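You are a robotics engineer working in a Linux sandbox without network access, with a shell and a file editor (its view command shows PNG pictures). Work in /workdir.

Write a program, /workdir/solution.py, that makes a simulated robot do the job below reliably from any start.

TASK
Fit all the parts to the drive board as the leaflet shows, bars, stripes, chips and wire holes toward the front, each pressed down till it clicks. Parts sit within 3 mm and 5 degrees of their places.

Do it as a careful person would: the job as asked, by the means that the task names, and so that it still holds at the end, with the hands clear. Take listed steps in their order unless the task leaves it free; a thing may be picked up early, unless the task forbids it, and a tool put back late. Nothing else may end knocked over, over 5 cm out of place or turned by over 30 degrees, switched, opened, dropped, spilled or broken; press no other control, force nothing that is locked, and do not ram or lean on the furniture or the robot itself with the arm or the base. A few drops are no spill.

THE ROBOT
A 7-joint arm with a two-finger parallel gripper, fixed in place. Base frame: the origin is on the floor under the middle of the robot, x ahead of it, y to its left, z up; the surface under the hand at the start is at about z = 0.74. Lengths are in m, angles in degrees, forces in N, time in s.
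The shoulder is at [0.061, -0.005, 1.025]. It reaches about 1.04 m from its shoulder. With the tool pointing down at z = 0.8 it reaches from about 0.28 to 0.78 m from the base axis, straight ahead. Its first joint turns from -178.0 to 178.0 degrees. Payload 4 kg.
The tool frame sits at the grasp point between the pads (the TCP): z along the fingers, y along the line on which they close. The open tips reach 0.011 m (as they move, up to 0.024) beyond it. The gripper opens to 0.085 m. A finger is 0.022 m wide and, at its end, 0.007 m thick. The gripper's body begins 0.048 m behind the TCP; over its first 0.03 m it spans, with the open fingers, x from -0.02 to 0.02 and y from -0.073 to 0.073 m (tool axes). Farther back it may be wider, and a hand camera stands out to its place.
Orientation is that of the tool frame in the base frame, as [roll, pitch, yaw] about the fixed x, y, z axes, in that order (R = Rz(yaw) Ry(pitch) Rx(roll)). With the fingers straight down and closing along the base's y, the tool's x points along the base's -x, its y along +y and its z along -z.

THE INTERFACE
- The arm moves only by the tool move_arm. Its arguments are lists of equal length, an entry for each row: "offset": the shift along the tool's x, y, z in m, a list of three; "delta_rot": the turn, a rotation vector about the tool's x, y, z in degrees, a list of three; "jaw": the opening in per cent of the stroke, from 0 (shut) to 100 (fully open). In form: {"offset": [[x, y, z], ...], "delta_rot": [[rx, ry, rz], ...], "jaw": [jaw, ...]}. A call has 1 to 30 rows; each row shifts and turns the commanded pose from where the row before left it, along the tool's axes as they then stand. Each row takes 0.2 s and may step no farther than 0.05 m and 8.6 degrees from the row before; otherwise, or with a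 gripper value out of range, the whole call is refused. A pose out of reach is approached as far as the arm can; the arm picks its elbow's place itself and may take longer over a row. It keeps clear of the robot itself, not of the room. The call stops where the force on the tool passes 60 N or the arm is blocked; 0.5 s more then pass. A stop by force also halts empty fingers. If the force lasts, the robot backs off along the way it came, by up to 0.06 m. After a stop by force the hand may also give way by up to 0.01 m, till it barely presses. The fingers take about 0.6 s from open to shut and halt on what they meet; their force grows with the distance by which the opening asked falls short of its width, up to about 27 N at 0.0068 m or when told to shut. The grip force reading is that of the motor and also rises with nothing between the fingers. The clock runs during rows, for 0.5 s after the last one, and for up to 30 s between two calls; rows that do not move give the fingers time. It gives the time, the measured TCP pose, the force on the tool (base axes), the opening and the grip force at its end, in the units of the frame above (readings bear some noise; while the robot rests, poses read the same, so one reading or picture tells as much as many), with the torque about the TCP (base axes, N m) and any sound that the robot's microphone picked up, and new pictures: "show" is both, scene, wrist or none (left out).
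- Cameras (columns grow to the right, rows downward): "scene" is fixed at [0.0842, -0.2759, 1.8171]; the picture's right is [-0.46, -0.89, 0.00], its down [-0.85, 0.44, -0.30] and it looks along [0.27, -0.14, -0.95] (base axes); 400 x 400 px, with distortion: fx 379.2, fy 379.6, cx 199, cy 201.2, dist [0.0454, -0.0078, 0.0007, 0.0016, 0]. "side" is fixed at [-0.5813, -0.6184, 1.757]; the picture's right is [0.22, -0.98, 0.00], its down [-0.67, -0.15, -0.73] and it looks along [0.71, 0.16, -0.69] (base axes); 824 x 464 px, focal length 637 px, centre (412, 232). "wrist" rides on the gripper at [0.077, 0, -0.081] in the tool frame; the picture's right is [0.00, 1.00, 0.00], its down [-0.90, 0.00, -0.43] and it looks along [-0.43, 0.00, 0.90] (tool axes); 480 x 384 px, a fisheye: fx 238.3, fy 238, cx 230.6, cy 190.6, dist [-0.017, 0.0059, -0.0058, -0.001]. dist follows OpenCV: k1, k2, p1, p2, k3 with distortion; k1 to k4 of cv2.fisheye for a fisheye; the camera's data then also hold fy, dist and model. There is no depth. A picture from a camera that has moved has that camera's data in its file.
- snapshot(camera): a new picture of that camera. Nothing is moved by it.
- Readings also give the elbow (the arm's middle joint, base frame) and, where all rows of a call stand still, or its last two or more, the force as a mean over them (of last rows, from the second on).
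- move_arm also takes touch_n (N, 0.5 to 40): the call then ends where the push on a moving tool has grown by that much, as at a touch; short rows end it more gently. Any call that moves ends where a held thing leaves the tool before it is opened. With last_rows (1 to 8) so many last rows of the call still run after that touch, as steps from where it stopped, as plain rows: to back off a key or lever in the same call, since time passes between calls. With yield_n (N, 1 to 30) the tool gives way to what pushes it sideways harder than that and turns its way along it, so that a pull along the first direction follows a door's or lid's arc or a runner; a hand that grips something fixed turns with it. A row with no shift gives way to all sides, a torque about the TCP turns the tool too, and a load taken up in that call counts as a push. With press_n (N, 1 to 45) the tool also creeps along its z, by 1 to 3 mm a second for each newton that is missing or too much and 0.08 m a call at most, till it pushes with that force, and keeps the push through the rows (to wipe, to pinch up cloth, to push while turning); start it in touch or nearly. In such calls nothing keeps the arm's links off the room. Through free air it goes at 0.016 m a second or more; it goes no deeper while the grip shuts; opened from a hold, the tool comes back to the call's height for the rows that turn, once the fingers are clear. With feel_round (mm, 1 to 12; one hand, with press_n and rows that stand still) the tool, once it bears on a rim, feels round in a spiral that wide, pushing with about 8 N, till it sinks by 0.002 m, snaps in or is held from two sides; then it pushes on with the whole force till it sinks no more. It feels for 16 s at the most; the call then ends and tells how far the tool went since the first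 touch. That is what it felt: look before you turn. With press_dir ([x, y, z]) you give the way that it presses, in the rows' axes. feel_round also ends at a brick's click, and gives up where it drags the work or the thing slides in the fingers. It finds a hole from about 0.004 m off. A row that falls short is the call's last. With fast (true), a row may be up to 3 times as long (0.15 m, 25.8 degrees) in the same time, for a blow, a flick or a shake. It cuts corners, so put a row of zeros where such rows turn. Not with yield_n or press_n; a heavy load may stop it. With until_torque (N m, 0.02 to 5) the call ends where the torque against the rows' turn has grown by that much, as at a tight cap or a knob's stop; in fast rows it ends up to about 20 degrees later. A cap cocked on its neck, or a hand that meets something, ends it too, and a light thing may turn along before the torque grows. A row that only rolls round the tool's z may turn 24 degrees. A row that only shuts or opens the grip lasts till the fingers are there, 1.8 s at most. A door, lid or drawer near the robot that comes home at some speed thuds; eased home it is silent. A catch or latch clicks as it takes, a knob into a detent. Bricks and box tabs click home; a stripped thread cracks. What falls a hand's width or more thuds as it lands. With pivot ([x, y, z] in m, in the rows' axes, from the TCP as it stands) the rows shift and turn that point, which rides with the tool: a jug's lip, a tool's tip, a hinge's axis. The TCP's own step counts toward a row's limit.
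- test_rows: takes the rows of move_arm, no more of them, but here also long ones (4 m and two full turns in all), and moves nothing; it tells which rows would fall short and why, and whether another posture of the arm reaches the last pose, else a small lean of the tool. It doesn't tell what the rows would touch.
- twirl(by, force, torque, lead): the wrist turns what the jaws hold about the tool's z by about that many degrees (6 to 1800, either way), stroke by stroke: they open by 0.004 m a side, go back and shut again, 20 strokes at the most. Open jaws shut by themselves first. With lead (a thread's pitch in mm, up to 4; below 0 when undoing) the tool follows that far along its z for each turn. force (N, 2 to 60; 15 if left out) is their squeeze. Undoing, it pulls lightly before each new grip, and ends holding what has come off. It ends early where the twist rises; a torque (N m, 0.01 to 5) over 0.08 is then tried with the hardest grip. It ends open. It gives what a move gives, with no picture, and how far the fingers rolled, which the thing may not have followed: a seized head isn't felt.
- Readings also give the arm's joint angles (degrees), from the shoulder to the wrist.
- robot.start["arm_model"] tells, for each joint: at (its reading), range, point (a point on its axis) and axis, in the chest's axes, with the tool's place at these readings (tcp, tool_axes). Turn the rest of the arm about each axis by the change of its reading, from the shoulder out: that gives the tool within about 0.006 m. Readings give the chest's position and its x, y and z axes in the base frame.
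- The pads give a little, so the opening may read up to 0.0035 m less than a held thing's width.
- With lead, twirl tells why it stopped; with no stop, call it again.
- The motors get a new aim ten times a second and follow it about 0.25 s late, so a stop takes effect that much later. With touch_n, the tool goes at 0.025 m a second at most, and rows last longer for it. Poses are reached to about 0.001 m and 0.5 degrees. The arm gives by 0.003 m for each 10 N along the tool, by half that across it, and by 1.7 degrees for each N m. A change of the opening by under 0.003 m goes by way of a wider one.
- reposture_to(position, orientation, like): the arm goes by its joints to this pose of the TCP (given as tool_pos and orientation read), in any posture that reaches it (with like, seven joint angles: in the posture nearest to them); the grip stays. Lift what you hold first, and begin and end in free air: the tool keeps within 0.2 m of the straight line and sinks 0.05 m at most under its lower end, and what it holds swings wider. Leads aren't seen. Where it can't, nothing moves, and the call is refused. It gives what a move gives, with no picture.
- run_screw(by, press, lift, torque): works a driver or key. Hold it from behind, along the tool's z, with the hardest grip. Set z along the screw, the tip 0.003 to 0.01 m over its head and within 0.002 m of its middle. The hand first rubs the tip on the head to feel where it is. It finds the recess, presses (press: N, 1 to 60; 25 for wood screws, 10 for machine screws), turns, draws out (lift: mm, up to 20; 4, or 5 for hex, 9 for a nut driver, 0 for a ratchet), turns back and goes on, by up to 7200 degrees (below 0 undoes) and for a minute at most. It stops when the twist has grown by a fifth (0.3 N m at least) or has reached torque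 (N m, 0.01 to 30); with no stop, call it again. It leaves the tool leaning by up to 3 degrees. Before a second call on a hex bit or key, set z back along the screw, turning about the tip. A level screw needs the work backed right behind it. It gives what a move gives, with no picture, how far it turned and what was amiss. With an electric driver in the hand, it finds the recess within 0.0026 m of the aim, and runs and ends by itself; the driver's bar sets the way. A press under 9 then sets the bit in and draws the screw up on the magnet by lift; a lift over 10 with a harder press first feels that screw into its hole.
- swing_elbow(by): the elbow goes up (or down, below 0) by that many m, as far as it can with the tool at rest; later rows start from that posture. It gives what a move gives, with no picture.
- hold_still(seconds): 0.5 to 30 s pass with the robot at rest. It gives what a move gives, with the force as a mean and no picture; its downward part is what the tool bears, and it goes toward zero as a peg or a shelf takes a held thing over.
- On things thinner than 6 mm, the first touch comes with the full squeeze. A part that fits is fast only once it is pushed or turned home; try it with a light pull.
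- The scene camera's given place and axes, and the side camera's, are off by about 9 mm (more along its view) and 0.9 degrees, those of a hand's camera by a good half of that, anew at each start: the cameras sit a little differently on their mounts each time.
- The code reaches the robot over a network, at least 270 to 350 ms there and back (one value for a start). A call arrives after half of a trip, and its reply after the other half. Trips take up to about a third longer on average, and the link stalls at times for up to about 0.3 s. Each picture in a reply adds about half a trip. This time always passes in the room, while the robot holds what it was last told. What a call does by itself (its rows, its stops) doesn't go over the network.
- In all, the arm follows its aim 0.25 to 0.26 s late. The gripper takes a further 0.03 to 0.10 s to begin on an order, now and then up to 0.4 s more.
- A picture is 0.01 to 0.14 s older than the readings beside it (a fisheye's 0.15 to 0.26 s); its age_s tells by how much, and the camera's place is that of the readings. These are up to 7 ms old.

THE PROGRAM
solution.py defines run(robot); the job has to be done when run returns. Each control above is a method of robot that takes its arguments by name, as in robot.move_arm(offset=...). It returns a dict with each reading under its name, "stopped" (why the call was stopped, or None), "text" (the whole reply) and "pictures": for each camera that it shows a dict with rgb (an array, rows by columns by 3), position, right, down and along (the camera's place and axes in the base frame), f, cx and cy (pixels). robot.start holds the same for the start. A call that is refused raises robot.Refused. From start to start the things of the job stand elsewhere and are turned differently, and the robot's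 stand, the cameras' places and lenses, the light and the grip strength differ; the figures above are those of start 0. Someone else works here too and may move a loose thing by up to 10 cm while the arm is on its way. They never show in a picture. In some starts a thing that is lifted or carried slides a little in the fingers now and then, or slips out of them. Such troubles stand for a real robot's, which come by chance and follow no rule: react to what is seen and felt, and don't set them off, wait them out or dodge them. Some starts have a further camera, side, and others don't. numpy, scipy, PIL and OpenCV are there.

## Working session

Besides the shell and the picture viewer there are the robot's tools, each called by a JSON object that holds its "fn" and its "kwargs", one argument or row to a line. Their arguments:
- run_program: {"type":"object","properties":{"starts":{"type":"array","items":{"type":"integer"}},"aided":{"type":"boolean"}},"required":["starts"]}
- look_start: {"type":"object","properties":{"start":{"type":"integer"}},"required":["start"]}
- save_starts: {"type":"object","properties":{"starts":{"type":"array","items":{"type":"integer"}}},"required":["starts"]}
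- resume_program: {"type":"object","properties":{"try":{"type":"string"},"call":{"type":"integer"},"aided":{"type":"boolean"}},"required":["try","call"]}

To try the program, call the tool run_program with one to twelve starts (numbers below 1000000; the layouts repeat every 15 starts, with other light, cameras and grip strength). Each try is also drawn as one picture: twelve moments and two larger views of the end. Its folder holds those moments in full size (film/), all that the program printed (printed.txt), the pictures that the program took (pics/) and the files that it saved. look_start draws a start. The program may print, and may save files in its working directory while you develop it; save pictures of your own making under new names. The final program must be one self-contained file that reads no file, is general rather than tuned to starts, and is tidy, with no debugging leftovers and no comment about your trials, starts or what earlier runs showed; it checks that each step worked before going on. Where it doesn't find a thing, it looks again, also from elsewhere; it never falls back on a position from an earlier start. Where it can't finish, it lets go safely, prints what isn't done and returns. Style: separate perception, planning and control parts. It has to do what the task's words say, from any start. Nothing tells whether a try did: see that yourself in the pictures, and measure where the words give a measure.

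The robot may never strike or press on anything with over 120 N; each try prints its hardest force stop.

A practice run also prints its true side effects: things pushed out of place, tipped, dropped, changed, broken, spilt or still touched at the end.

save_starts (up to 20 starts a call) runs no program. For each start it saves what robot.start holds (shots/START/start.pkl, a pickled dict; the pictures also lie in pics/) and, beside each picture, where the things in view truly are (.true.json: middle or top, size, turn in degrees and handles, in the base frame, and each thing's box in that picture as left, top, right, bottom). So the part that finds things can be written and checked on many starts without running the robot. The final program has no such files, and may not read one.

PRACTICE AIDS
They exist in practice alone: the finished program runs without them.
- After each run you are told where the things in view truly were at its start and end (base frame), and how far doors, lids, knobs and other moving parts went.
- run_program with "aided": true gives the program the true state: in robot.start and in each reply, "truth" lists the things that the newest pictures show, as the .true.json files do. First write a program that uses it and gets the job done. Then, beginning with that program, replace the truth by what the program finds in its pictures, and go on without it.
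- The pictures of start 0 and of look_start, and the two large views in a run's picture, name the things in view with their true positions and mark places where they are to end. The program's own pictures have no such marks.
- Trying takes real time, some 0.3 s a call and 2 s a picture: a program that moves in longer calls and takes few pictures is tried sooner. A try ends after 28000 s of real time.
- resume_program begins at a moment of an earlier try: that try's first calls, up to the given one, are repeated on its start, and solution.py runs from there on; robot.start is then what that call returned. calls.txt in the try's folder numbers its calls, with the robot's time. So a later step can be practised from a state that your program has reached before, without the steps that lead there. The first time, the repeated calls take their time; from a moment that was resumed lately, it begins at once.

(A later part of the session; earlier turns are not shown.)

```bash
cd /workdir/dev/src && cat 80_arm.py 85_job.py
```

```text
# =============================================================================
# Control: the arm
# =============================================================================

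class Arm:
    """The robot's controls in terms of poses in the base frame.

    The aim is the commanded pose, and the bias is how far off it the tool has lately come to rest.
    """

    def __init__(self, robot):
        self.robot = robot
        self.kinematics = Kinematics(robot.start)
        self.jaw = STROKE
        self.sounds = []
        self.note(robot.start)
        self.aim, self.bias = self.pose, np.zeros(3)

    def note(self, reply):
        self.reply = reply
        self.pose = frame(Rotation.from_euler("xyz", reply["orientation"], degrees=True).as_matrix(),
                          reply["tool_pos"])
        self.joints = np.array(reply["joint angles"])
        self.opening = max(reply["grip_width"], 0.0)
        self.force = np.array(reply.get("mean force", reply["force"]))
        self.stopped = reply["stopped"]
        self.sounds += [line for line in reply["text"].splitlines() if line.startswith("heard")]

    def heard(self, *words):
        return any(word in sound for word in words for sound in self.sounds)

    def rows(self, path, step, swing=8.0):
        """Rows that lead the commanded pose through the poses of the path."""
        offsets, rotations, pose = [], [], self.aim
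        for goal in path:
            distance, angle = apart(pose, goal)
            count = int(max(distance / step, angle / swing)) + 1
            for following in [between(pose, goal, (row + 1) / count) for row in range(count)]:
                change = inverse(pose) @ following
                offsets.append(change[:3, 3].tolist())
                rotations.append(rotvec(change[:3, :3]).tolist())
                pose = following
        return offsets, rotations

    def move(self, *path, step=0.04, rest=0, **options):
        """Moves through the poses and rests for some rows; False if the arm was stopped or fell short."""
        offsets, rotations = (rows + [[0, 0, 0]] * rest for rows in self.rows(path, step))
        for first in range(0, len(offsets), 30):
            chunk = slice(first, first + 30)
            self.note(self.robot.move_arm(offset=offsets[chunk], delta_rot=rotations[chunk],
                                          jaw=[100 * self.jaw / STROKE] * len(offsets[chunk]), **options))
            if self.stopped:
                break
        goal = path[-1] if path else self.aim
        distance, angle = apart(goal, self.pose)
        if self.stopped or distance > 0.012 or angle > 4:
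            self.aim, self.bias = self.pose, np.zeros(3)
            return False
        if path:
            trust = np.clip(apart(self.aim, goal)[0] / 0.03, 0.6, 1)
            self.aim, self.bias = goal, trust * (self.pose - goal)[:3, 3] + (1 - trust) * self.bias
        return True

    def steer(self, goal, step, touch=None):
        """A short straight move that allows for the bias; with a touch, False where something pushes back so hard."""
        goal = shifted(goal, -self.bias)
        arrived = self.move(goal, step=step, **({"touch_n": touch} if touch else {}))
        if not arrived and apart(goal, self.pose)[1] < 1:
            self.aim = frame(goal[:3, :3], self.pose[:3, 3])
        return arrived

    def shift(self, by, step, **options):
        return self.move(shifted(self.aim, by), step=step, **options)

    def press(self, newtons, **options):
        """Pushes straight down with a force."""
        self.move(rest=3, press_n=newtons, press_dir=(-self.aim[2, :3]).tolist(), **options)
        self.aim, self.bias = self.pose, np.zeros(3)

    def relax(self):
        """Backs off till the tool barely presses."""
        for _ in range(3):
            self.move(rest=2)
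            if self.force[2] < 2.0:
                break
            self.shift(Z * self.force[2] * 0.35 * MM, 0.004)

    def raise_elbow(self):
        self.note(self.robot.swing_elbow(by=0.3))

    def can_follow(self, path):
        offsets, rotations = self.rows(path[:-2:1 + len(path) // 24] + path[-2:], step=1.0, swing=90.0)
        try:
            reply = self.robot.test_rows(offset=offsets, delta_rot=rotations, jaw=[100] * len(offsets))
        except self.robot.Refused:
            return False
        self.tested = reply["text"]  # DEV
        return "would fall short" not in reply

    def set_jaw(self, opening):
        self.jaw = float(np.clip(opening, 0, STROKE))
        self.move(rest=3)

    def swing(self, pose, like):
        """Goes to the pose by the joints; False if that was refused or stopped."""
        angles = Rotation.from_matrix(pose[:3, :3]).as_euler("xyz", degrees=True)
        try:
            self.note(self.robot.reposture_to(position=pose[:3, 3].tolist(), orientation=angles.tolist(),
                                              like=like.tolist()))
        except self.robot.Refused as refusal:
            self.stopped = str(refusal)
            trace('swing refused', self.stopped, self.joints, like)  # DEV
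            return False
        self.aim, self.bias = self.pose if self.stopped else pose, np.zeros(3)
        return not self.stopped

    def look(self):
        """A picture from the hand, taken at rest."""
        self.move(rest=1, show="wrist")
        return View(self.reply["pictures"]["wrist"], self.pose, self.opening)


# =============================================================================
# Control: the job
# =============================================================================

CLOSE, WIDE = 0.14, 0.27
MOVES_PER_PART = 10
CLICKS = ("snap", "click")
SURVEYS = [[(0.4, -0.17), (0.2, -0.19), (0, -0.19), (-0.2, -0.19), (-0.4, -0.17),
            (-0.38, 0.08), (-0.19, 0.09), (0, 0.09), (0.19, 0.09), (0.38, 0.08)],
           [(0.48, 0.17), (0.28, 0.2), (0.1, 0.02), (-0.1, 0.02), (-0.28, 0.2), (-0.48, 0.13),
            (-0.48, -0.08), (-0.29, -0.05), (-0.3, -0.27), (0, -0.27), (0.3, -0.27), (0.29, -0.05), (0.48, -0.08)]]


class Setback(Exception):
    """A step did not work out; the job looks again and goes on from what it then sees."""


@dataclass
class Load:
    """The part in the hand, with its pose in the tool's frame and its width between the pads."""
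    part: Sighting
    grip: np.ndarray
    width: float


class Job:
    def __init__(self, robot):
        self.robot, self.arm = robot, Arm(robot)
        self.kinematics = self.arm.kinematics
        self.camera = inverse(self.arm.pose) @ View(robot.start["pictures"]["wrist"]).given
        self.mount, self.gain = np.eye(4), np.ones(3)
        self.scene = self.load = None
        self.failed_grasps = []

    # Moving and looking

    def follow(self, goal, onward=None):
        """Goes to the goal over everything known; False if the arm's posture lets it not get there, or not onward."""
        points = np.vstack(hand_points(round(self.arm.opening, 3)))
        if self.load:
            points = np.vstack([points, carry(self.load.grip, self.load.part.kind.shape.corners)])
        for path in routes(self.kinematics, self.arm.aim, self.arm.joints, goal, self.scene.terrain(), points):
            if self.arm.can_follow(path + [goal if onward is None else onward]):
                arrived = self.arm.move(*path[:-1]) and self.arm.move(goal, step=0.02)
                self.check_load()
                if not arrived:
                    raise Setback(f"the arm was stopped on its way ({self.arm.stopped})")
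                return True
        return False

    def unwind(self, goal):
        """Brings the arm, high over the bench, into the best posture for the goal."""
        kinematics, arm = self.kinematics, self.arm
        trace('unwind', arm.joints, getattr(arm, 'tested', '')[:160])  # DEV
        if not self.follow(kinematics.aloft(arm.aim)):
            arm.shift(max(BENCH + 0.2 - arm.aim[2, 3], 0) * Z, 0.02)
        best = kinematics.posture(goal, arm.joints)
        for pose in kinematics.turning_poses(goal, arm.aim):
            swung = arm.swing(pose, kinematics.posture(pose, best))
            self.check_load()
            if swung:
                break

    def travel(self, goal, onward=None):
        arm = self.arm
        if abs(arm.joints[2]) > 65:
            arm.raise_elbow()
        if (self.kinematics.twisted(arm.joints) and not self.load) or not self.follow(goal, onward):
            self.unwind(goal)
            if not self.follow(goal, onward):
                raise Setback("the arm finds no way to its goal")

    def check_load(self):
        if self.load and self.arm.opening < 0.5 * self.load.width:
            load, self.load = self.load, None
            load.part.pose = self.arm.pose @ load.grip
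            trace('lost', self.arm.stopped, self.arm.sounds[-2:], self.arm.pose[:3, 3], self.arm.opening / MM)  # DEV
            self.search(load.part)
            raise Setback(f"the {load.part.kind.name} slipped out of the fingers")

    def look(self):
        view = self.arm.look()
        view.pose, view.gain = view.given @ self.mount, self.gain
        balance(view, self.scene.board, self.scene.things())
        keep(view)  # DEV
        return view

    def look_at(self, point, distance, earlier=(), part=None):
        """A picture of a point from a new side, or None if the camera can't get there."""
        things = self.scene.things(without=[part])
        if self.arm.jaw < STROKE:
            self.arm.set_jaw(STROKE)
        for pose in viewpoints(self.kinematics, self.camera, point, distance, things, self.scene.terrain(),
                               self.arm.aim, earlier)[:3]:
            try:
                self.travel(pose)
            except Setback:
                continue
            return self.look()

    def sweep(self, places, distance):
        views = [self.look_at(carry(self.scene.board, (x, y, 0.02)), distance) for x, y in places]
        return [view for view in views if view]

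    # Finding things

    def find_board(self):
        """Finds the board from afar, then measures it and the hand camera's mount from near by."""
        board, _ = locate_board(View(self.robot.start["pictures"]["scene"]), (0.45, 0), 0.6)
        self.scene = Scene(board)
        views = []
        for half in (0.08, 0.25):
            views.append(self.look_at(self.scene.board[:3, 3] + 0.03 * Z, 0.3, views))
            self.scene = Scene(locate_board(views[-1], self.scene.board[:3, 3], half)[0])
            for side, x in ((135, 0.07), (45, -0.07), (-45, 0.07), (-135, -0.07)):
                point = carry(self.scene.board, (x, 0, 0.03))
                rotations = [pointing_down(heading(point - self.kinematics.shoulder) + side, pitch) for pitch in (10, 0, 20, -10)]
                poses = [frame(each, point - each @ (self.camera[:3, 3] + 0.19 * self.camera[:3, 2])) for each in rotations]
                for pose, strain in zip(poses, self.kinematics.strains(poses)):
                    if strain < 2:
                        self.travel(pose)
                        views.append(self.look())
                        break
            board, mount, share = calibrate(views, self.scene.board, np.eye(4))
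            trace('board', board[:3, 3] / MM, heading(board[:3, 0]), mount[:3, 3] / MM, rotvec(mount[:3, :3]), share)  # DEV
            if share > 0.6:
                self.scene, self.mount, self.camera = Scene(board), mount, self.camera @ mount
                return views
        raise Setback("the board is not to be found")

    def survey(self):
        views = self.find_board() + self.sweep(SURVEYS[0], WIDE)
        self.scene.map_furniture(views)
        self.gain = np.median([view.gain for view in views], 0)
        self.update_parts(views)

    def update_parts(self, views):
        """Forgets the parts that the views show to be gone, and adds those that were missing."""
        scene = self.scene
        for part in list(scene.loose):
            things = scene.things(without=[part])
            near = best_views(views, part.middle, things, 2)
            if near and not any(agreement(part.kind, part.pose, view, things).credible for view in near):
                scene.loose.remove(part)
        missing = [seat.kind for seat in LEAFLET_ORDER if seat not in scene.fitted]
        for part in scene.loose:
            missing.remove(part.kind)
        if missing:
            scene.loose += find_parts(missing, views, scene.things(), scene.terrain())
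        trace('parts', len(scene.loose), 'of', 19 - len(scene.fitted), 'sought', [k.name for k in missing][:4])  # DEV

    def look_round(self, point):
        """Brings the knowledge of the parts near a point up to date."""
        views = []
        for _ in range(3):
            views += filter(None, [self.look_at(np.array([*point[:2], BENCH + 0.02]), 0.23, views)])
        self.update_parts(views)

    def search(self, part):
        """Looks round the place where a part has gone missing."""
        if part in self.scene.loose:
            self.scene.loose.remove(part)
        self.look_round(part.middle)

    def candidates(self, kind):
        """The loose parts of a kind; the bench is searched if none is known."""
        for places in (*SURVEYS, None):
            found = [part for part in self.scene.loose if part.kind is kind]
            if found or places is None:
                return found
            self.update_parts(self.sweep(places, WIDE if places is SURVEYS[0] else 0.22))

    def refit(self, part, views):
        """Updates a part from close views, the newest last; raises a setback if it has gone."""
        things, terrain = self.scene.things(without=[part]), self.scene.terrain(without=[part])
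        if len(views) > 1 and not agreement(part.kind, part.pose, views[-1], things).credible:
            del views[:-1]
        sighting = fit_part(part.kind, views[-4:], part.middle, things, terrain, part.pose)
        trace('see', part.kind.name, len(views), describe(sighting, part, self.scene))  # DEV
        if not (sighting and sighting.credible):
            self.search(part)
            raise Setback(f"the {part.kind.name} is not where it was")
        part.__dict__.update(sighting.__dict__)

    def inspect(self, part):
        """Close views of a part, till its pose is beyond doubt."""
        views = []
        for _ in range(5):
            views += filter(None, [self.look_at(part.middle, CLOSE, views, part)])
            self.refit(part, views)
            if len(views) > 1 and part.certain:
                break
        return views

    # Handling parts

    def reach_for(self, transfer, views):
        """Brings the open fingers round the part, after a last look from just above it."""
        arm, part = self.arm, transfer.part
        planned = part.pose @ transfer.grasp
        arm.set_jaw(transfer.width + 2 * transfer.pick_gap)
        self.failed_grasps.append(planned)
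        self.travel(planned @ frame(None, -0.048 * Z), planned)
        views.append(self.look())
        self.refit(part, views)
        tool = part.pose @ transfer.grasp
        distance, angle = apart(planned, tool)
        if distance > 3 * MM or angle > 6:
            self.failed_grasps.pop()
            raise Setback(f"the {part.kind.name} lies otherwise than it seemed")
        arm.steer(tool @ frame(None, -0.036 * Z), 0.006)
        for depth, step in ((0.02, 0.005), (0.008, 0.004), (0, 0.002)):
            if not arm.steer(tool @ frame(None, -depth * Z), step, touch=3):
                break
        trace('grasp', bool(arm.stopped), (arm.pose[:3, 3] - tool[:3, 3]) / MM @ tool[:3, :3], arm.force)  # DEV
        if apart(tool, arm.pose)[0] > 3.5 * MM:
            self.withdraw()
            self.look_round(part.middle)
            raise Setback(f"a finger touched something on the way to the {part.kind.name}")
        if arm.stopped:
            arm.shift(0.8 * MM * Z, 0.002)

    def pick(self, transfer, views):
        arm, part = self.arm, transfer.part
        self.reach_for(transfer, views)
        arm.set_jaw(0)
        trace('closed', round(arm.opening / MM, 1), transfer.width / MM, arm.force, arm.reply['gripper_force'])  # DEV
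        if arm.opening < 0.5 * transfer.width or (not transfer.rough and abs(arm.opening - transfer.width) > 3.6 * MM):
            arm.set_jaw(max(arm.opening, transfer.width) + 2 * transfer.pick_gap)
            self.withdraw()
            raise Setback(f"the fingers missed the {part.kind.name}")
        grip = inverse(transfer.grasp)
        grip[::2, 3] = (inverse(arm.pose) @ part.pose)[::2, 3]
        self.scene.loose.remove(part)
        self.load = Load(part, grip, arm.opening if transfer.rough else transfer.width)
        arm.shift(0.016 * Z, 0.006)
        trace('lifted', round(arm.opening / MM, 1), arm.force, extra(arm.reply)[1:])  # DEV
        self.check_load()

    def withdraw(self):
        self.arm.shift(-0.03 * self.arm.aim[:3, 2], 0.01)

    def look_at_load(self):
        """Measures the part's place in the fingers anew, and returns the picture."""
        load, view = self.load, self.look()
        self.check_load()
        pose, share = locate_held(view, load.part.kind, view.tool @ load.grip, self.scene.things())
        if share > 0.5:
            load.grip = inverse(view.tool) @ pose
        return view

    def release(self, gap):
        """Lets go of the part, which is then a loose one."""
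        load, self.load = self.load, None
        self.arm.relax()
        load.part.pose = self.arm.pose @ load.grip
        self.scene.loose.append(load.part)
        self.arm.set_jaw(self.arm.opening + 2 * gap)

    def put_down(self, transfer):
        arm, load = self.arm, self.load
        tool = transfer.goal @ inverse(load.grip)
        self.travel(shifted(tool, 0.03 * Z), tool)
        if not transfer.rough:
            self.look_at_load()
        tool = transfer.goal @ inverse(load.grip)
        for height, step in ((0.016, 0.005), (0.004, 0.004), (-0.008, 0.0012)):
            if not arm.steer(shifted(tool, height * Z), step, touch=2):
                break
        trace('put', bool(arm.stopped), (arm.pose[:3, 3] - tool[:3, 3]) / MM, arm.force)  # DEV
        self.check_load()
        self.release(transfer.drop_gap)
        self.withdraw()
        self.failed_grasps.clear()

    def line_up(self, transfer, seat):
        """Brings the pins just over their holes; returns the tool's pose with the part seated, and the gap to open by."""
        arm, load, kind = self.arm, self.load, seat.kind
        tool = transfer.goal @ inverse(load.grip)
        self.travel(shifted(tool, (kind.pin_length + 0.016) * Z), tool)
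        view = self.look_at_load()
        things = [*self.scene.parts(), (kind.shape, view.tool @ load.grip)]
        board = fit_edges([view], BOARD, self.scene.board, (MM, MM, 0.2 * MM, 0.001, 0.001, 0.003), (3, 2, 1.5), things)[0]
        trace('board seen', offset(board, self.scene.board, np.eye(3), seat.pose[:3, 3]))  # DEV
        planned, tool, gap = tool, board @ inverse(self.scene.board) @ transfer.goal @ inverse(load.grip), transfer.drop_gap
        distance, angle = apart(planned, tool)
        if distance > 3.5 * MM or angle > 6:
            (cost,), (gap,) = room_costs(self.scene.terrain(), tool[None], load.width)
            if np.isinf(cost + self.kinematics.strains([tool])[0]):
                raise Setback(f"the {kind.name} has slid too far in the fingers")
        for height in (0.009, 0.003):
            arm.steer(shifted(tool, (kind.pin_length + height) * Z), 0.004, touch=4)
        return tool, gap

    def insert(self, transfer, seat):
        """Sets the held part into its socket and presses it till it clicks."""
        arm, kind = self.arm, seat.kind
        for spiral in (3, 5, 6):
            tool, gap = self.line_up(transfer, seat)
            arm.sounds.clear()
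            arm.steer(tool, 0.0015, touch=4)
            trace('down', bool(arm.stopped), (arm.pose[:3, 3] - tool[:3, 3]) / MM, arm.force, arm.sounds)  # DEV
            if not arm.heard(*CLICKS):
                arm.press(18, feel_round=spiral)
                trace('pressed', (arm.stopped or '')[:50], (arm.pose[:3, 3] - tool[:3, 3]) / MM, arm.force, arm.sounds, extra(arm.reply)[1:])  # DEV
            self.check_load()
            sunk = arm.pose[2, 3] - tool[2, 3] < 0.45 * kind.pin_length
            if sunk and not arm.heard(*CLICKS):
                arm.press(25)
                trace('pressed more', (arm.pose[:3, 3] - tool[:3, 3]) / MM, arm.force, arm.sounds)  # DEV
            if sunk or arm.heard(*CLICKS):
                self.release(gap)
                arm.shift(0.03 * Z, 0.006)
                trace('left', arm.force, arm.sounds)  # DEV
                return
            arm.shift(0.012 * Z, 0.006)
        raise Setback(f"the {kind.name} does not go into its socket")

    def press_home(self, seat):
        """Presses on the top of a part that stands in its socket, with the fingers shut."""
        arm = self.arm
        top = carry(self.scene.board @ seat.pose, (0, 0, seat.kind.height))
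        tool = pressing_pose(self.scene, self.kinematics, top)
        arm.set_jaw(0)
        self.travel(shifted(tool, (seat.kind.pin_length + 0.012) * Z), tool)
        arm.steer(shifted(tool, -0.003 * Z), 0.002, touch=4)
        arm.press(22)
        trace('home', (arm.pose[:3, 3] - tool[:3, 3]) / MM, arm.force, arm.sounds)  # DEV
        arm.shift(0.025 * Z, 0.006)

    def confirm(self, part, seat):
        """Makes sure that a part just let go of has clicked into its seat."""
        if not self.arm.heard(*CLICKS) or self.arm.heard("pop"):
            self.inspect(part)
            aside, above, angle = seat_error(self.scene, seat, part.pose)
            trace('unsure', aside / MM, above / MM, angle)  # DEV
            if aside > 3 * MM or angle > 12:
                raise Setback(f"the {part.kind.name} has not stayed in its socket")
            self.press_home(seat)
        self.scene.loose.remove(part)
        self.scene.fitted.append(seat)

    def put_aside(self):
        """Empties the hand on a free spot."""
        load = self.load
        load.part.pose = self.arm.pose @ load.grip
        self.put_down(way_down(self.scene, self.kinematics, load.part, load.grip, load.width))

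    def next_transfer(self, seat):
        """The next move toward filling a seat, with the close views of the part to be moved."""
        parts = self.candidates(seat.kind)
        if not parts:
            raise Setback(f"no {seat.kind.name} is to be found")
        part = parts[0]
        if len(parts) > 1:
            part = min(parts, key=lambda each: Planner(self.scene, self.kinematics, each, seat, self.failed_grasps).best().cost)
        views = self.inspect(part)
        transfer = Planner(self.scene, self.kinematics, part, seat, self.failed_grasps).best()
        if np.isinf(transfer.cost):
            other = obstacle(self.scene, self.kinematics, part, seat)
            if other is None:
                raise Setback(f"there is no way to take the {part.kind.name}")
            views = self.inspect(other)
            transfer = Planner(self.scene, self.kinematics, other, seat, self.failed_grasps).aside()
            if np.isinf(transfer.cost):
                raise Setback(f"the {other.kind.name} can't be moved out of the way")
        trace('plan', describe_transfer(transfer))  # DEV
        return transfer, views

    def fit(self, seat):
        """Brings a part to its seat, with as many moves and new tries as that takes, up to a limit."""
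        self.failed_grasps.clear()
        for _ in range(MOVES_PER_PART):
            try:
                if self.load:
                    self.put_aside()
                transfer, views = self.next_transfer(seat)
                self.pick(transfer, views)
                if not transfer.final:
                    self.put_down(transfer)
                    continue
                self.insert(transfer, seat)
                self.confirm(transfer.part, seat)
                return
            except Setback as setback:
                print(f"Setback: {setback}.")
```

```bash
cd /workdir/dev && cat devlib.py x4.py x5.py d.py c3.py c2.py t7.py build.sh mk.sh ed.py
```

```text
# ---- dev only ----
import pickle, time, os, re, json
np.set_printoptions(suppress=True, linewidth=200, precision=1)
KEPT = []
JOB = None
def trace(*a):
    t = JOB.arm.reply['t'] if JOB else 0
    with open('trace.txt', 'a') as f: print('%6.1f c%d v%d' % (t, CALLS[0], len(KEPT) - 1), *[round(x, 2) if isinstance(x, float) else x for x in a], file=f)
def keep(view):
    if JOB is None: return
    d = dict(view.__dict__); d['rgb'] = view.rgb.astype(np.uint8)
    d['scene'] = scene_state(JOB); KEPT.append(0)
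    os.makedirs('views', exist_ok=True); pickle.dump(d, open('views/%03d.pkl' % (len(KEPT) - 1), 'wb'))
def scene_state(job):
    s = job.scene
    return dict(board=s.board, trays=s.trays, tall=[(None if sh is LEAFLET else sh.solids[0].corners, p) for sh, p in s.tall],
                loose=[(p.kind.name, p.pose) for p in s.loose], fitted=[LEAFLET_ORDER.index(x) for x in s.fitted],
                load=job.load and (job.load.part.kind.name, job.load.grip, job.load.width))
def offset(a, b, axes, about):
    return '%s%s' % ((carry(a, about) - carry(b, about)) @ axes / MM, rotvec(a[:3, :3] @ b[:3, :3].T) @ axes)
def describe(s, part, scene):
    if s is None: return None
    return 'at %s tilt %.0f%s col %.2f edge %.2f top %.0f front %.0f moved %s' % (np.round(carry(inverse(scene.board), s.middle) / MM), angle_between(s.pose[:3, 2], Z),
        ' flat' * s.flat, s.colour, s.edges, s.sure_of_top, s.sure_of_front, offset(s.pose, part.pose, np.eye(3), s.kind.shape.middle))
def describe_transfer(t):
    lean = lambda T: angle_between(T[:3, 2], -Z) * (1 if T[2, 0] > 0 else -1)
    return '%s %s w%.0f lean %.0f>%.0f gaps %.1f %.1f cost %.1f %s' % (t.part.kind.name, 'rough' if t.rough else 'xyz'[np.abs(t.grasp[:3, 1]).argmax()], t.width / MM,
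        lean(t.part.pose @ t.grasp), lean(t.goal @ t.grasp), t.pick_gap / MM, t.drop_gap / MM, t.cost, 'FINAL' * int(t.final))
USUAL = ('t', 'tool_pos', 'orientation', 'force', 'wrist_torque', 'grip_width', 'gripper_force', 'joint angles', 'elbow', 'chest position', 'chest axes', 'mean force')
def extra(reply): return [l for l in reply['text'].splitlines() if l.split(':')[0] not in USUAL and not l.startswith('stopped in')]
CALLS = [0]
class Counted:
    def __init__(s, r): s.r = r; s.start = r.start; s.Refused = r.Refused
    def __getattr__(s, n):
        def call(**k):
            CALLS[0] += 1
            try: reply = getattr(s.r, n)(**k)
            except s.Refused as e:
                with open('replies.txt', 'a') as f: print(CALLS[0], n, 'REFUSED', e, file=f)
                raise
            with open('replies.txt', 'a') as f: print(CALLS[0], n, {a: (b if a not in ('offset', 'delta_rot', 'jaw') else len(b)) for a, b in k.items()}, ' | '.join(l for l in reply['text'].splitlines() if not l.startswith(('chest', 'elbow', 'joints allow'))), file=f)
            return reply
        return call
_print = print
def print(*a, **k):
    if 'file' not in k: trace('>>', *a)
    else: _print(*a, **k)
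def save_state(job, name):
    pickle.dump(dict(scene_state(job), bare=job.scene.bare, mount=job.mount, camera=job.camera, gain=job.gain, calls=CALLS[0], start={k: v for k, v in job.robot.start.items()},
                     aim=job.arm.aim, jaw=job.arm.jaw), open(name, 'wb'))
def make_scene(d):
    kinds = {s.kind.name: s.kind for s in LEAFLET_ORDER}
    tall = [(LEAFLET if c is None else Shape([Solid(c[:len(c) // 2, :2] / MM, 0, 330, 'clutter')]), p) for c, p in d['tall']]
    s = Scene(d['board'], d['trays'], tall, d.get('bare'), [Sighting(kinds[n], p, 0, 1, 1) for n, p in d['loose']], [LEAFLET_ORDER[i] for i in d['fitted']])
    s.ground = Terrain(s.board).adding(s.furniture)
    return s
def resumed(robot, run, state, view=None):
    global JOB
    S = pickle.load(open('/workdir/runs/%s/state%02d.pkl' % (run, state), 'rb'))
    c = Counted(robot); now = dict(robot.start); c.start = dict(S['start'])
    JOB = job = Job(c)
    job.arm.note(now); job.arm.aim = job.arm.pose; job.arm.jaw = min(job.arm.opening, STROKE)
    if view is not None: S.update(pickle.load(open('/workdir/runs/%s/views/%03d.pkl' % (run, view), 'rb'))['scene'])
    job.scene, job.mount, job.camera, job.gain = make_scene(S), S['mount'], S['camera'], S['gain']
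    return job

def run(robot):
    global JOB
    JOB = job = Job(Counted(robot))
    job.survey()
    for n, seat in enumerate(LEAFLET_ORDER):
        save_state(job, 'state%02d.pkl' % n)
        trace('=====', n, seat.kind.name, 'cpu %.0f' % time.process_time())
        try:
            job.fit(seat)
        except Exception:
            import traceback; trace('CRASH', traceback.format_exc(limit=-4))
        if seat not in job.scene.fitted: trace('NOT DONE', seat.kind.name)
    save_state(job, 'state19.pkl'); trace('===== end')
    if job.load: job.put_aside()
    views = []
    for x in (-0.07, 0.07):
        for k in range(2): views += filter(None, [job.look_at(carry(job.scene.board, (x, 0, 0.05)), 0.2, views[-1:])])
    job.travel(job.kinematics.aloft(job.arm.aim))
    _print('fitted', len(job.scene.fitted))

def run(robot):
    job = resumed(robot, '014_start0', 1, 24); arm = job.arm
    part = [p for p in job.scene.loose if p.kind is FILM][0]
    part.pose = part.pose @ frame(turn(X, 180), (0, 0, 0.024))
    tray = job.scene.trays['right']
    if carry(inverse(tray) @ part.pose, (0.012, 0, 0))[1] < carry(inverse(tray) @ part.pose, (-0.012, 0, 0))[1]: part.pose = part.pose @ frame(turn(Z, 180))
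    P = part.pose   # +x end has the stuck pin
    tools = [P @ frame(turn(Z, a) @ DOWN, (0, 0, 0.0003 + finger_reach(0.015))) for a in (0, 180)]
    tool = tools[int(np.argmin(job.kinematics.strains(tools)))]
    arm.set_jaw(0.022); job.travel(shifted(tool, 0.04 * Z), tool)
    for h in (0.02, 0.008, 0): arm.steer(shifted(tool, h * Z), 0.004, touch=3)
    arm.set_jaw(0)
    base = arm.pose
    def log(tag):
        arm.move(rest=3)
        _print(tag, 'd', (arm.pose[:3, 3] - base[:3, 3]) @ P[:3, :3] / MM, 'rot', rotvec(arm.pose[:3, :3] @ base[:3, :3].T) @ P[:3, :3], 'F', arm.force @ P[:3, :3],
               'T', np.array(arm.reply['wrist_torque']) @ P[:3, :3] * 100, 'w %.1f' % (arm.opening / MM))
    log('closed'); home = arm.aim
    for side in (1, -1):
        arm.press(8); log('press'); 
        for a in range(7):
            tip = carry(arm.aim, (0, side * np.sign(arm.aim[:3, 1] @ P[:3, 1]) * 0.015, finger_reach(0.015)))
            arm.move(nudged(arm.aim, np.r_[0, 0, 0, P[:3, 0] * -side * np.radians(4)], tip), step=0.003)
            arm.press(10); log('rock %d' % (4 * a + 4))
        job.look()
        for k in range(3): arm.shift(0.003 * Z, 0.002); log('up')
        if arm.force[2] > -2: break
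        arm.move(home, step=0.003); log('down')
    job.look()
import sys,pickle,time; sys.path.insert(0,'/workdir/dev')
import os; os.system('sh /workdir/dev/build.sh')
from sol import *
from mont import mont
np.set_printoptions(suppress=True,linewidth=170,precision=3)
def rpy(o): return Rotation.from_euler('xyz',o,degrees=True).as_matrix()
H12=frame(Rotation.from_rotvec([0.42,0.44,0.25],degrees=True).as_matrix(),np.array([-0.52,1.89,0.62])*MM)
B12=frame(turn(Z,-90),(0.557,0.0897,0.74))
def load(p): return pickle.load(open(f'/workdir/runs/{p}/log.pkl','rb'))
def mkview(l,H=H12):
    v=View(l['pictures']['wrist'],frame(rpy(l['orientation']),l['tool_pos']),l['grip_width']); v.pose=v.given@H; return v
def save(n,im): cv2.imwrite(f'/workdir/v/{n}.png',np.clip(im,0,255).astype(np.uint8)[...,::-1])
def rect(v,P,xr,yr,z,res):
    xs=np.arange(xr[0],xr[1],res); ys=np.arange(yr[1],yr[0],-res); A,Bb=np.meshgrid(xs,ys)
    p=carry(P,np.stack([A,Bb,A*0+z],-1)*MM); uv=v.project(p); return v.sample(uv),v.contains(uv)
class Virt:
    def __init__(s,v,P,half=0.032,n=384):
        z=unit(P-v.eye); x=np.cross(z,Z)
        if np.linalg.norm(x)<0.2: x=-v.pose[:3,0]+z*(z@v.pose[:3,0])
        x=unit(x); y=np.cross(z,x); g=np.linspace(-half,half,n); A,Bb=np.meshgrid(g,g)
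        s.im=np.ascontiguousarray(np.clip(v.sample(v.project(P+A[...,None]*x+Bb[...,None]*y)),0,255).astype(np.uint8))
        s.v,s.P,s.x,s.y,s.z,s.half,s.n=v,P,x,y,z,half,n
    def px(s,Q):
        d=Q-s.v.eye; Q=s.v.eye+d*(np.linalg.norm(s.P-s.v.eye)/(d@s.z))[:,None]-s.P
        return (np.stack([Q@s.x,Q@s.y],1)/s.half+1)/2*(s.n-1)
    def dots(s,Q,c=(255,0,255),r=1):
        for p in s.px(Q):
            if np.abs(p).max()<1e4: cv2.circle(s.im,(int(p[0]*16),int(p[1]*16)),int(r*16),c,-1,cv2.LINE_AA,4)
        return s
    def shape(s,sh,pose,c=(255,0,255)):
        i,_=visible_edges(s.v,sh,pose); return s.dots(carry(pose,sh.edges[0][i]),c)
    def text(s,t): cv2.putText(s.im,t,(3,14),0,0.45,(255,255,0),1,cv2.LINE_AA); return s
import glob,json
def survey_log(i): return load(os.path.basename(glob.glob(f'/workdir/runs/009_start{i}')[0] if i<8 else f'010_start{i}'))
def truth(i): return json.load(open(f'/workdir/shots/{i}/pics/000_scene.true.json'))['things']
CAL=pickle.load(open('/workdir/v/cal.pkl','rb'))
def survey(i):
    B,M=CAL[i]; return B,[mkview(l,M) for l in survey_log(i) if l['tag']!='scene']
def mosaic(V,B,xr,yr,z,res):
    xs=np.arange(xr[0],xr[1],res); ys=np.arange(yr[1],yr[0],-res); A,Bb=np.meshgrid(xs,ys)
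    p=carry(B,np.stack([A,Bb,A*0+z],-1)*MM); best=np.zeros(A.shape); im=np.zeros(A.shape+(3,),np.float32)
    for v in V:
        uv=v.project(p); small=p[::6,::6]; ok=v.shows(small.reshape(-1,3)).reshape(small.shape[:2])
        ok=cv2.resize(cv2.erode(ok.astype(np.uint8),np.ones((3,3))),A.shape[::-1],interpolation=0)
        d=v.eye-p; r=np.linalg.norm(d,axis=-1); q=ok*(d[...,2]/r)**4/r
        m=q>best; im[m]=v.sample(uv)[m]; best[m]=q[m]
    return im
FURN=pickle.load(open('/workdir/v/furn.pkl','rb'))
KINDS={s.kind.name:s.kind for s in LEAFLET_ORDER}
TN={'three-way connector':'3-way connector','two-way connector':'2-way connector','four-way connector':'4-way connector','cube relay':'relay'}
def world(i):
    B,V=survey(i); T,Lf=FURN[i]; things=[(BOARD,B),*[(TRAYS[k],T[k]) for k in T],(LEAFLET,Lf)]
    for v in V: balance(v,B,things)
    return B,V,things
def tr(i): return [(KINDS[TN.get(t['name'],t['name'])],t) for t in truth(i)]
def errs(kind,p,t):
    tilt=angle_between(p[:3,2],Z); yaw=heading(p[:3,0]); per=180 if kind.symmetric else 360
    return np.linalg.norm(carry(p,kind.shape.middle)-t['centre'])*1000,tilt-t.get('tilt',0),(yaw-t['yaw']+per/2)%per-per/2
def scene_of(i):
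    F=pickle.load(open('/workdir/v/found.pkl','rb')); B,V=survey(i); sc=Scene(B); sc.map_furniture(V)
    sc.loose=[Sighting(KINDS[f[0]],f[1],0,f[2],f[3]) for f in F[i][0]]
    return sc,Kinematics(pickle.load(open(f'/workdir/shots/{i}/start.pkl','rb'))),V
def kept(run,n):
    d=pickle.load(open('/workdir/runs/%s/views/%03d.pkl'%(run,n),'rb')); v=View.__new__(View); v.__dict__.update(d); v.rgb=v.rgb.astype(np.float32); return v
sys.tracebacklimit=-6 if False else 8
import builtins, sol
print=builtins.print
sol.print=builtins.print
sol.trace=lambda *a: builtins.print(*[round(x,2) if isinstance(x,float) else x for x in a])
from d import *
import sol
from scipy.optimize import minimize
P=pickle.load(open('/workdir/v/pix2.pkl','rb'))
def data(name):
    src={'wire':'copper'}.get(name,name); L=[x for x in P[src] if not (name=='red' and x[0]=='014_start9')]
    c=np.vstack([x[1] for x in L]); w=np.concatenate([np.full(len(x[1]),x[2]**0.7) for x in L]); s=np.concatenate([np.full(len(x[1]),x[0][0]=='s') for x in L])
    w=np.where(s,0.45*w/w[s].sum(),0.55*w/w[~s].sum()); return tone_bin(c),w
def ll(p,b,w): return w@np.log(paint_density(*p)[b]*20000+0.04)
def unpack(x): return (np.exp(x[:3]),np.exp(x[3]),1/(1+np.exp(-x[4])),np.exp(x[5]),np.exp(x[6]))
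names=sys.argv[2:]; sol.BOUNCE,sol.SUNNY,sol.VIVID,sol.GRAIN=eval(sys.argv[1]); print(sys.argv[1])
for name in names:
    b,w=data(name); p=PAINTS[name]
    x0=np.r_[np.log(p[0]),np.log(p[1]*.7),np.log(p[2]/(1-p[2])),np.log(p[3]),np.log(p[4])]
    sim=np.vstack([x0,x0+np.diag([.08,.08,.08,-.4,.7,-.4,.25])])
    r=minimize(lambda x:-ll(unpack(x),b,w),x0,method='Nelder-Mead',options=dict(initial_simplex=sim,maxfev=160))
    q=unpack(r.x); print('    "%s": ((%.0f, %.0f, %.0f), %.2f, %.2f, %.2f, %.3f),'%(name,*q[0],*q[1:]),'# %.2f -> %.2f'%(ll(p,b,w),-r.fun),flush=True)
from d import *
P=pickle.load(open('/workdir/v/pix2.pkl','rb'))
D=densities(); ims=[]
for name in PAINTS:
    src={'wire':'copper'}.get(name,name)
    c=np.vstack([x[1] for x in P[src]]); w=np.concatenate([np.full(len(x[1]),x[2]) for x in P[src]])
    d=D[tone_bin(c),MATERIALS.index(name)]; a=D[tone_bin(c),MATERIALS.index('anything')]
    t=tone(c); vol=D[:,MATERIALS.index(name)].reshape(TONE_BINS)
    print('%-9s n %6d mean llr %.2f  frac<0 %.2f'%(name,len(c),np.average(np.clip(np.log((d+.05)/a),-3,3),weights=w),np.average(d<a,weights=w)))
    row=[]
    for ax in (1,2):
        idx=np.clip(np.int32((t-TONE_LOW)/TONE_STEP),0,np.array(TONE_BINS)-1)
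        H=np.zeros((TONE_BINS[0],TONE_BINS[ax])); np.add.at(H,(idx[:,0],idx[:,ax]),w)
        M=vol.sum(3-ax)
        im=np.stack([(H/H.max())**.4,(M/M.max())**.4,0*H],-1)[::-1]*255
        row.append(cv2.resize(im,(160,156),interpolation=0))
    im=np.ascontiguousarray(np.hstack(row).astype(np.uint8)); cv2.putText(im,name,(2,12),0,.45,(255,255,255)); im[:,-1]=90; im[-1]=90; ims.append(im)
mont(ims,4,'/workdir/v/a.png')
from d import *
from multiprocessing import Pool
def one(i):
  t0=time.time(); B,V=survey(i)
  for v in V: balance(v,B,[(BOARD,B)])
  Tr=locate_trays(V,B); things=[(BOARD,B),*[(TRAYS[k],Tr[k]) for k in Tr],*locate_tall_things(V,B)]
  for v in V: balance(v,B,things)
  T=Terrain(B).adding(things); S=find_parts([s.kind for s in LEAFLET_ORDER],V,things,T); msg=[]
  for kind,t in tr(i):
    c=[s for s in S if s.kind is kind]
    if not c: msg.append('MISS '+kind.name); continue
    s=min(c,key=lambda s:errs(kind,s.pose,t)[0]); e=errs(kind,s.pose,t); tilt=t.get('tilt',0)
    if e[0]>3.2 or abs(e[1])>5 or (tilt<30 and abs(e[2])>5): msg.append('%s t%d (%.0f %.0f %.0f) top %.0f fr %.0f'%(kind.name,tilt,*e,s.sure_of_top,s.sure_of_front))
  print(i,len(S),len(things),'%.0fs'%(time.time()-t0),'; '.join(msg),flush=True)
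  return [(s.kind.name,s.pose,s.colour,s.edges,s.sure_of_top,s.sure_of_front) for s in S],[(sh.solids[0].corners,p) for sh,p in things[4:]]
if __name__=='__main__':
  R=Pool(2).map(one,range(15),1); pickle.dump(R,open('../v/found.pkl','wb'))
#!/bin/sh
cd /workdir; cat dev/src/*.py dev/devlib.py > dev/sol.py.$$; mv dev/sol.py.$$ dev/sol.py
#!/bin/sh
cd /workdir; sh dev/build.sh; cat dev/sol.py "$@" > solution.py
def sub(f,a,b):
    f='/workdir/dev/src/'+f; s=open(f).read(); assert s.count(a)>=1,(f,a); open(f,'w').write(s.replace(a,b))
def cut(f,a,b,new):
    "replace from the start of a up to (not including) b"
    f='/workdir/dev/src/'+f; s=open(f).read(); i=s.index(a); j=s.index(b,i+1) if b else len(s); open(f,'w').write(s[:i]+new+s[j:])
```

```bash
cd /workdir/dev && export OMP_NUM_THREADS=1 OPENBLAS_NUM_THREADS=1 && (python3 c3.py 0.35,0.25,0.11,1.5 metal white beige black yellow red orange 2>&1 | tail -8 | cut -c1-150 > /tmp/a.txt & python3 c3.py 0.35,0.25,0.11,1.5 blue green navy brown maroon purple wire bench foam laminate 2>&1 | tail -11 | cut -c1-150; wait; cat /tmp/a.txt); ls ../runs | tail -20; cat c1.py
```

```text
0.35,0.25,0.11,1.5
    "blue": ((55, 102, 171), 0.23, 0.56, 0.24, 0.012), # 1.90 -> 2.31
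    "green": ((85, 153, 96), 0.23, 0.10, 0.09, 0.021), # 1.98 -> 2.51
    "navy": ((43, 72, 125), 0.49, 0.35, 0.07, 0.009), # 2.33 -> 3.12
    "brown": ((68, 51, 39), 0.26, 0.16, 0.42, 0.011), # 2.47 -> 2.67
    "maroon": ((95, 39, 32), 0.50, 0.34, 0.03, 0.059), # 1.40 -> 1.87
    "purple": ((71, 53, 95), 0.20, 0.49, 0.06, 0.014), # 2.27 -> 2.49
    "wire": ((122, 82, 37), 0.35, 0.93, 0.03, 0.073), # 1.37 -> 1.43
    "bench": ((102, 127, 135), 0.97, 0.02, 0.06, 0.012), # 5.40 -> 6.67
    "foam": ((88, 94, 91), 0.90, 0.02, 0.03, 0.004), # 5.07 -> 6.20
    "laminate": ((42, 101, 61), 0.64, 0.96, 0.07, 0.011), # 2.99 -> 3.42
0.35,0.25,0.11,1.5
    "metal": ((202, 212, 193), 0.35, 0.54, 0.01, 0.022), # 3.90 -> 4.15
    "white": ((209, 214, 191), 0.33, 0.10, 0.16, 0.016), # 4.17 -> 4.50
    "beige": ((193, 202, 185), 0.33, 0.20, 0.16, 0.017), # 3.83 -> 4.48
    "black": ((53, 55, 50), 0.16, 0.11, 0.21, 0.017), # 2.00 -> 2.40
    "yellow": ((227, 202, 62), 0.23, 0.57, 0.01, 0.003), # 2.01 -> 2.41
    "red": ((183, 59, 44), 0.26, 0.47, 0.24, 0.017), # 1.63 -> 1.76
    "orange": ((207, 120, 43), 0.22, 0.53, 0.06, 0.018), # 1.43 -> 1.87
011_start12
012_start12
012_start7
013_start1
013_start12
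013_start7
014_start0
014_start1
014_start10
014_start11
014_start2
014_start3
014_start4
014_start5
014_start6
014_start7
014_start8
014_start9
015_start0
016_start0
# labelled pixels per material from kept views
from d import *
import collections
OUT=collections.defaultdict(list)
def gather(v,things,tag):
    px=np.stack(np.meshgrid(np.arange(0,480),np.arange(0,384)),-1)
    rays=v.rays(px).reshape(-1,3)
    depth,mat=first_hits(v.eye,rays,things+v.hand); depth=depth.reshape(384,480); mat=mat.reshape(384,480)
    own=np.zeros((384,480),int)
    hand=first_hits(v.eye,rays,v.hand)[0].reshape(384,480)<=depth+1e-9
    hand&=first_hits(v.eye,rays,v.hand)[1].reshape(384,480)!=0
    ok=v.contains(px,4)&(depth<0.36)&~(cv2.dilate(np.uint8(hand),np.ones((9,9)))>0)
    P=carry(inverse(things[0][1]),v.eye+rays*depth.reshape(-1,1)).reshape(384,480,3)
    ok&=(np.abs(P[...,0])<0.5)&(np.abs(P[...,1])<0.28)
    for m in np.unique(mat[ok]):
        k=3 if MATERIALS[m] not in('bench','foam','laminate') else 7
        sel=(cv2.erode(np.uint8(mat==m),np.ones((k,k)))>0)&ok
        c=v.rgb[sel]*v.gain
        if len(c):
            w=min(len(c),600); i=np.random.default_rng(0).choice(len(c),min(len(c),150),replace=False)
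            OUT[MATERIALS[m]].append((tag,c[i],w/len(i)))
for run,last in (('014_start8',272),('014_start9',164),('014_start11',199),('014_start0',26)):
    S=pickle.load(open(f'/workdir/runs/{run}/state00.pkl','rb')); base=make_scene(S)
    for n in range(15,last,1 if last<30 else 2):
        v=kept(run,n); sc=v.scene
        th=base.furniture+[(LEAFLET_ORDER[i].kind.shape,sc['board']@LEAFLET_ORDER[i].pose) for i in sc['fitted']]+[(KINDS[a].shape,b) for a,b in sc['loose']]
        if sc['load']: th.append((KINDS[sc['load'][0]].shape,v.tool@sc['load'][1]))
        gather(v,th,run)
F=pickle.load(open('/workdir/v/found.pkl','rb'))
for i in range(15):
    B,V,things=world(i)
    th=things+[(KINDS[f[0]].shape,f[1]) for f in F[i][0]]
    for v in V[::2]: gather(v,th,'s%d'%i)
pickle.dump(dict(OUT),open('/workdir/v/pix2.pkl','wb'))
print({k:len(x) for k,x in OUT.items()})
```

```bash
cd /workdir && ls runs/014_start8 runs/014_start8/film | head -60; sed -n 1,60p runs/014_start8/trace.txt | cut -c1-200
```

```text
runs/014_start8:
calls.txt
film
film.png
pics
printed.txt
replies.txt
solution.py
state00.pkl
state01.pkl
state02.pkl
state03.pkl
state04.pkl
state05.pkl
state06.pkl
state07.pkl
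state08.pkl
state09.pkl
state10.pkl
state11.pkl
state12.pkl
state13.pkl
state14.pkl
state15.pkl
state16.pkl
state17.pkl
state18.pkl
state19.pkl
trace.txt
views

runs/014_start8/film:
00_0s.png
01_54s.png
02_165s.png
03_261s.png
04_508s.png
05_774s.png
06_1060s.png
07_1310s.png
08_1799s.png
09_2216s.png
10_2867s.png
11_3117s.png
  37.5 c21 v4 board [ 458.2 -402.7  740. ] -134.92 [ 0.3 -2.6  2.4] [-0.5  0.3 -0.6] 0.9
  92.9 c61 v14 parts 19 of 19 sought ['film capacitor', 'film capacitor', 'red fuse', 'blue fuse']
  92.9 c61 v14 ===== 0 film capacitor cpu 82
 128.3 c65 v15 see film capacitor 1 at [430. -67.   7.] tilt 90 flat col 0.94 edge 0.72 top 296 front inf moved [-0.1  0.5 -0.1][-0.   0.   0.4]
 136.6 c69 v16 see film capacitor 2 at [431. -67.   7.] tilt 90 flat col 0.91 edge 0.68 top 536 front inf moved [ 0.1 -0.2 -0. ][ 0.  -0.  -0.2]
 136.6 c69 v16 plan film capacitor x w32 lean -30>60 gaps 6.0 6.0 cost 4.0 FINAL
 138.9 c76 v16 unwind [-95.1  59.4 -25.4  62.2  32.7  56.6 129.6] would fall short: row 9, 10, 11, 12, 13, 14, 15, 16, 17, 18, 19, 20 (row 9: joint 7 at its end (1 is at the shoulder); short by 0.001 
 165.6 c86 v17 see film capacitor 3 at [431. -67.   7.] tilt 90 flat col 0.80 edge 0.69 top 1077 front inf moved [ 0. -0.  0.][-0.   0.   0.2]
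 172.6 c90 v17 grasp False [-0.7 -1.2 -0. ] [ 0.2 -0.1 -0.1]
 174.7 c91 v17 closed 31.9 32.0 [ 0.2 -0.1  0.2] 27.9
 176.2 c92 v17 lifted 31.9 [0.3 0.  0.4] []
 184.0 c96 v18 held 0.71 [-0.5  1.4  0.1][0.  1.3 0. ]
 184.0 c96 v18 board seen [-0.8  0.5  0.5][0.  0.  0.1]
 189.6 c99 v18 down True [ 0.2 -0.7  4.3] [ 0.5 -1.6 -1.1] []
 192.5 c100 v18 pressed stopped in row 3: it sank and bears again, or is h [-0.4  0.  -0.6] [-1.8  1.3  8. ] ['heard: snap'] ['the tool went since the first touch: [-0.0005, 0.001, -0.0038]', 'heard: 
 197.3 c103 v18 left [0.5 0.6 0.2] ['heard: snap']
 197.3 c103 v18 ===== 1 film capacitor cpu 85
 205.6 c108 v19 see film capacitor 1 at [-281.  131.    7.] tilt 90 flat col 0.85 edge 0.76 top 2636 front inf moved [-0.1 -0.1 -0.1][-0.  0. -0.]
 213.0 c112 v20 see film capacitor 2 at [-281.  131.    7.] tilt 90 flat col 0.57 edge 0.70 top 4824 front inf moved [0.1 0.  0.1][ 0. -0. -0.]
 213.0 c112 v20 plan film capacitor x w32 lean 15>15 gaps 6.0 6.0 cost 8.6 
 215.8 c113 v20 unwind [ -45.8   74.4  -60.3   50.1 -125.6  -59.2   11.1] every row is in reach
 236.0 c121 v21 see film capacitor 3 at [-281.  131.    7.] tilt 90 flat col 0.66 edge 0.67 top 6563 front inf moved [-0.  -0.1 -0. ][-0.   0.  -0.2]
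 242.5 c125 v21 grasp False [-0.1 -0.2  0.5] [ 1.  -0.7 -0.6]
 244.3 c126 v21 closed 32.2 32.0 [ 0.  -0.2  0.1] 27.7
 245.8 c127 v21 lifted 32.2 [-0.4  0.2 -0.7] []
 252.6 c131 v22 held 0.77 [-0.8  0.1  0.2][-0.  -0.8 -0.2]
 257.9 c134 v22 put True [ 1.1 -1.2  0.4] [-0.2  0.   0.1]
 268.4 c142 v23 see film capacitor 1 at [-361. -261.    7.] tilt 90 flat col 0.94 edge 0.75 top 420 front inf moved [ 0.1  0.  -0.4][ 0.1  0.2 -0.4]
 275.8 c146 v24 see film capacitor 2 at [-361. -260.    7.] tilt 90 flat col 0.77 edge 0.69 top 396 front inf moved [ 0.  -0.2  0.1][-0.   0.  -0.1]
 275.8 c146 v24 plan film capacitor x w32 lean -45>45 gaps 6.0 2.5 cost 4.7 FINAL
 283.8 c151 v25 see film capacitor 3 at [-361. -260.    7.] tilt 90 flat col 0.72 edge 0.67 top 953 front inf moved [ 0.1  0.  -0.1][ 0.  -0.  -0.4]
 290.5 c155 v25 grasp False [-0.4 -0.4  0.2] [-0.2  0.  -0.3]
 292.3 c156 v25 closed 31.8 32.0 [-0.1  0.1 -0.1] 27.5
 293.8 c157 v25 lifted 31.8 [0.3 0.6 0.6] []
 302.2 c161 v26 held 0.81 [2.4 1.  0.2][ 0.   7.9 -0.1]
 302.2 c161 v26 board seen [-0.1  0.4  0.3][ 0.2 -0.1  0. ]
 307.5 c164 v26 down True [0.2 0.6 6.4] [-0.4 -0.3  0.5] []
 318.3 c165 v26 pressed stopped in row 3: it sank and bears again, or is h [ 0.7 -1.7 -0.8] [-1.1  0.6  8.2] ['heard: snap'] ['the tool went since the first touch: [0.0003, -0.0021, -0.0069]', 'heard:
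 323.1 c168 v26 left [ 0.1 -0.7  0.3] ['heard: snap']
 323.1 c168 v26 ===== 2 red fuse cpu 89
 324.9 c169 v26 unwind [ -78.9   40.4  -32.6  122.2  148.6   20.6 -131. ] every row is in reach
 349.4 c177 v27 see red fuse 1 at [  99. -173.    4.] tilt 90 flat col 0.51 edge 0.66 top 2578 front inf moved [ 0.2 -0.2 -0.1][-0.   0.   0.2]
 359.0 c181 v28 see red fuse 2 at [  99. -173.    4.] tilt 90 flat col 0.50 edge 0.60 top 4391 front inf moved [0.1 0.  0. ][ 0.  -0.   0.1]
 359.0 c181 v28 plan red fuse x w28 lean -0>0 gaps 6.0 6.0 cost 7.9 
 367.0 c186 v29 see red fuse 3 at [  99. -173.    4.] tilt 90 flat col 0.57 edge 0.69 top 6387 front inf moved [0.3 0.2 0.1][-0.   0.   0.1]
 373.2 c190 v29 grasp False [ 0.4 -0.1 -0. ] [ 0.2  0.1 -0.2]
 374.8 c191 v29 closed 28.9 28.0 [-0.2  0.1 -0.3] 27.7
 376.2 c192 v29 lifted 28.9 [-0.8 -0.2  0.6] []
 385.4 c196 v30 held 0.74 [-1.7  0.6  0.1][0.2 5.9 0.1]
 391.0 c199 v30 put True [-0.6  0.3  2.7] [ 0.5 -0.4  1.3]
 401.8 c207 v31 see red fuse 1 at [-359. -261.    4.] tilt 90 flat col 0.71 edge 0.81 top 2549 front inf moved [-0.  -0.9 -2.7][-0.1  0.2  0.6]
 409.1 c211 v32 see red fuse 2 at [-359. -261.    4.] tilt 90 flat col 0.68 edge 0.72 top 5158 front inf moved [-0.2  0.4  0.3][-0.   0.  -0.1]
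 409.1 c211 v32 plan red fuse x w28 lean 60>-30 gaps 6.0 6.0 cost 3.4 FINAL
 418.4 c216 v33 see red fuse 3 at [-359. -261.    4.] tilt 90 flat col 0.70 edge 0.75 top 6537 front inf moved [ 0.  0. -0.][ 0.  -0.   0.1]
 424.9 c220 v33 grasp False [-0.6  0.5  0.5] [0.5 0.1 0.3]
 426.5 c221 v33 closed 28.8 28.0 [ 0.1 -0.3  0.1] 27.6
 427.9 c222 v33 lifted 28.8 [-0.2  0.   0.4] []
 436.1 c226 v34 held 0.81 [-0.9  0.7  0.1][ 0.1 -1.9 -0.3]
 436.1 c226 v34 board seen [ 0.4 -0.3  0.8][-0.2 -0.1  0. ]
 441.1 c229 v34 down True [-1.1  0.4  6.6] [-0.4  0.2 -2.1] []
```

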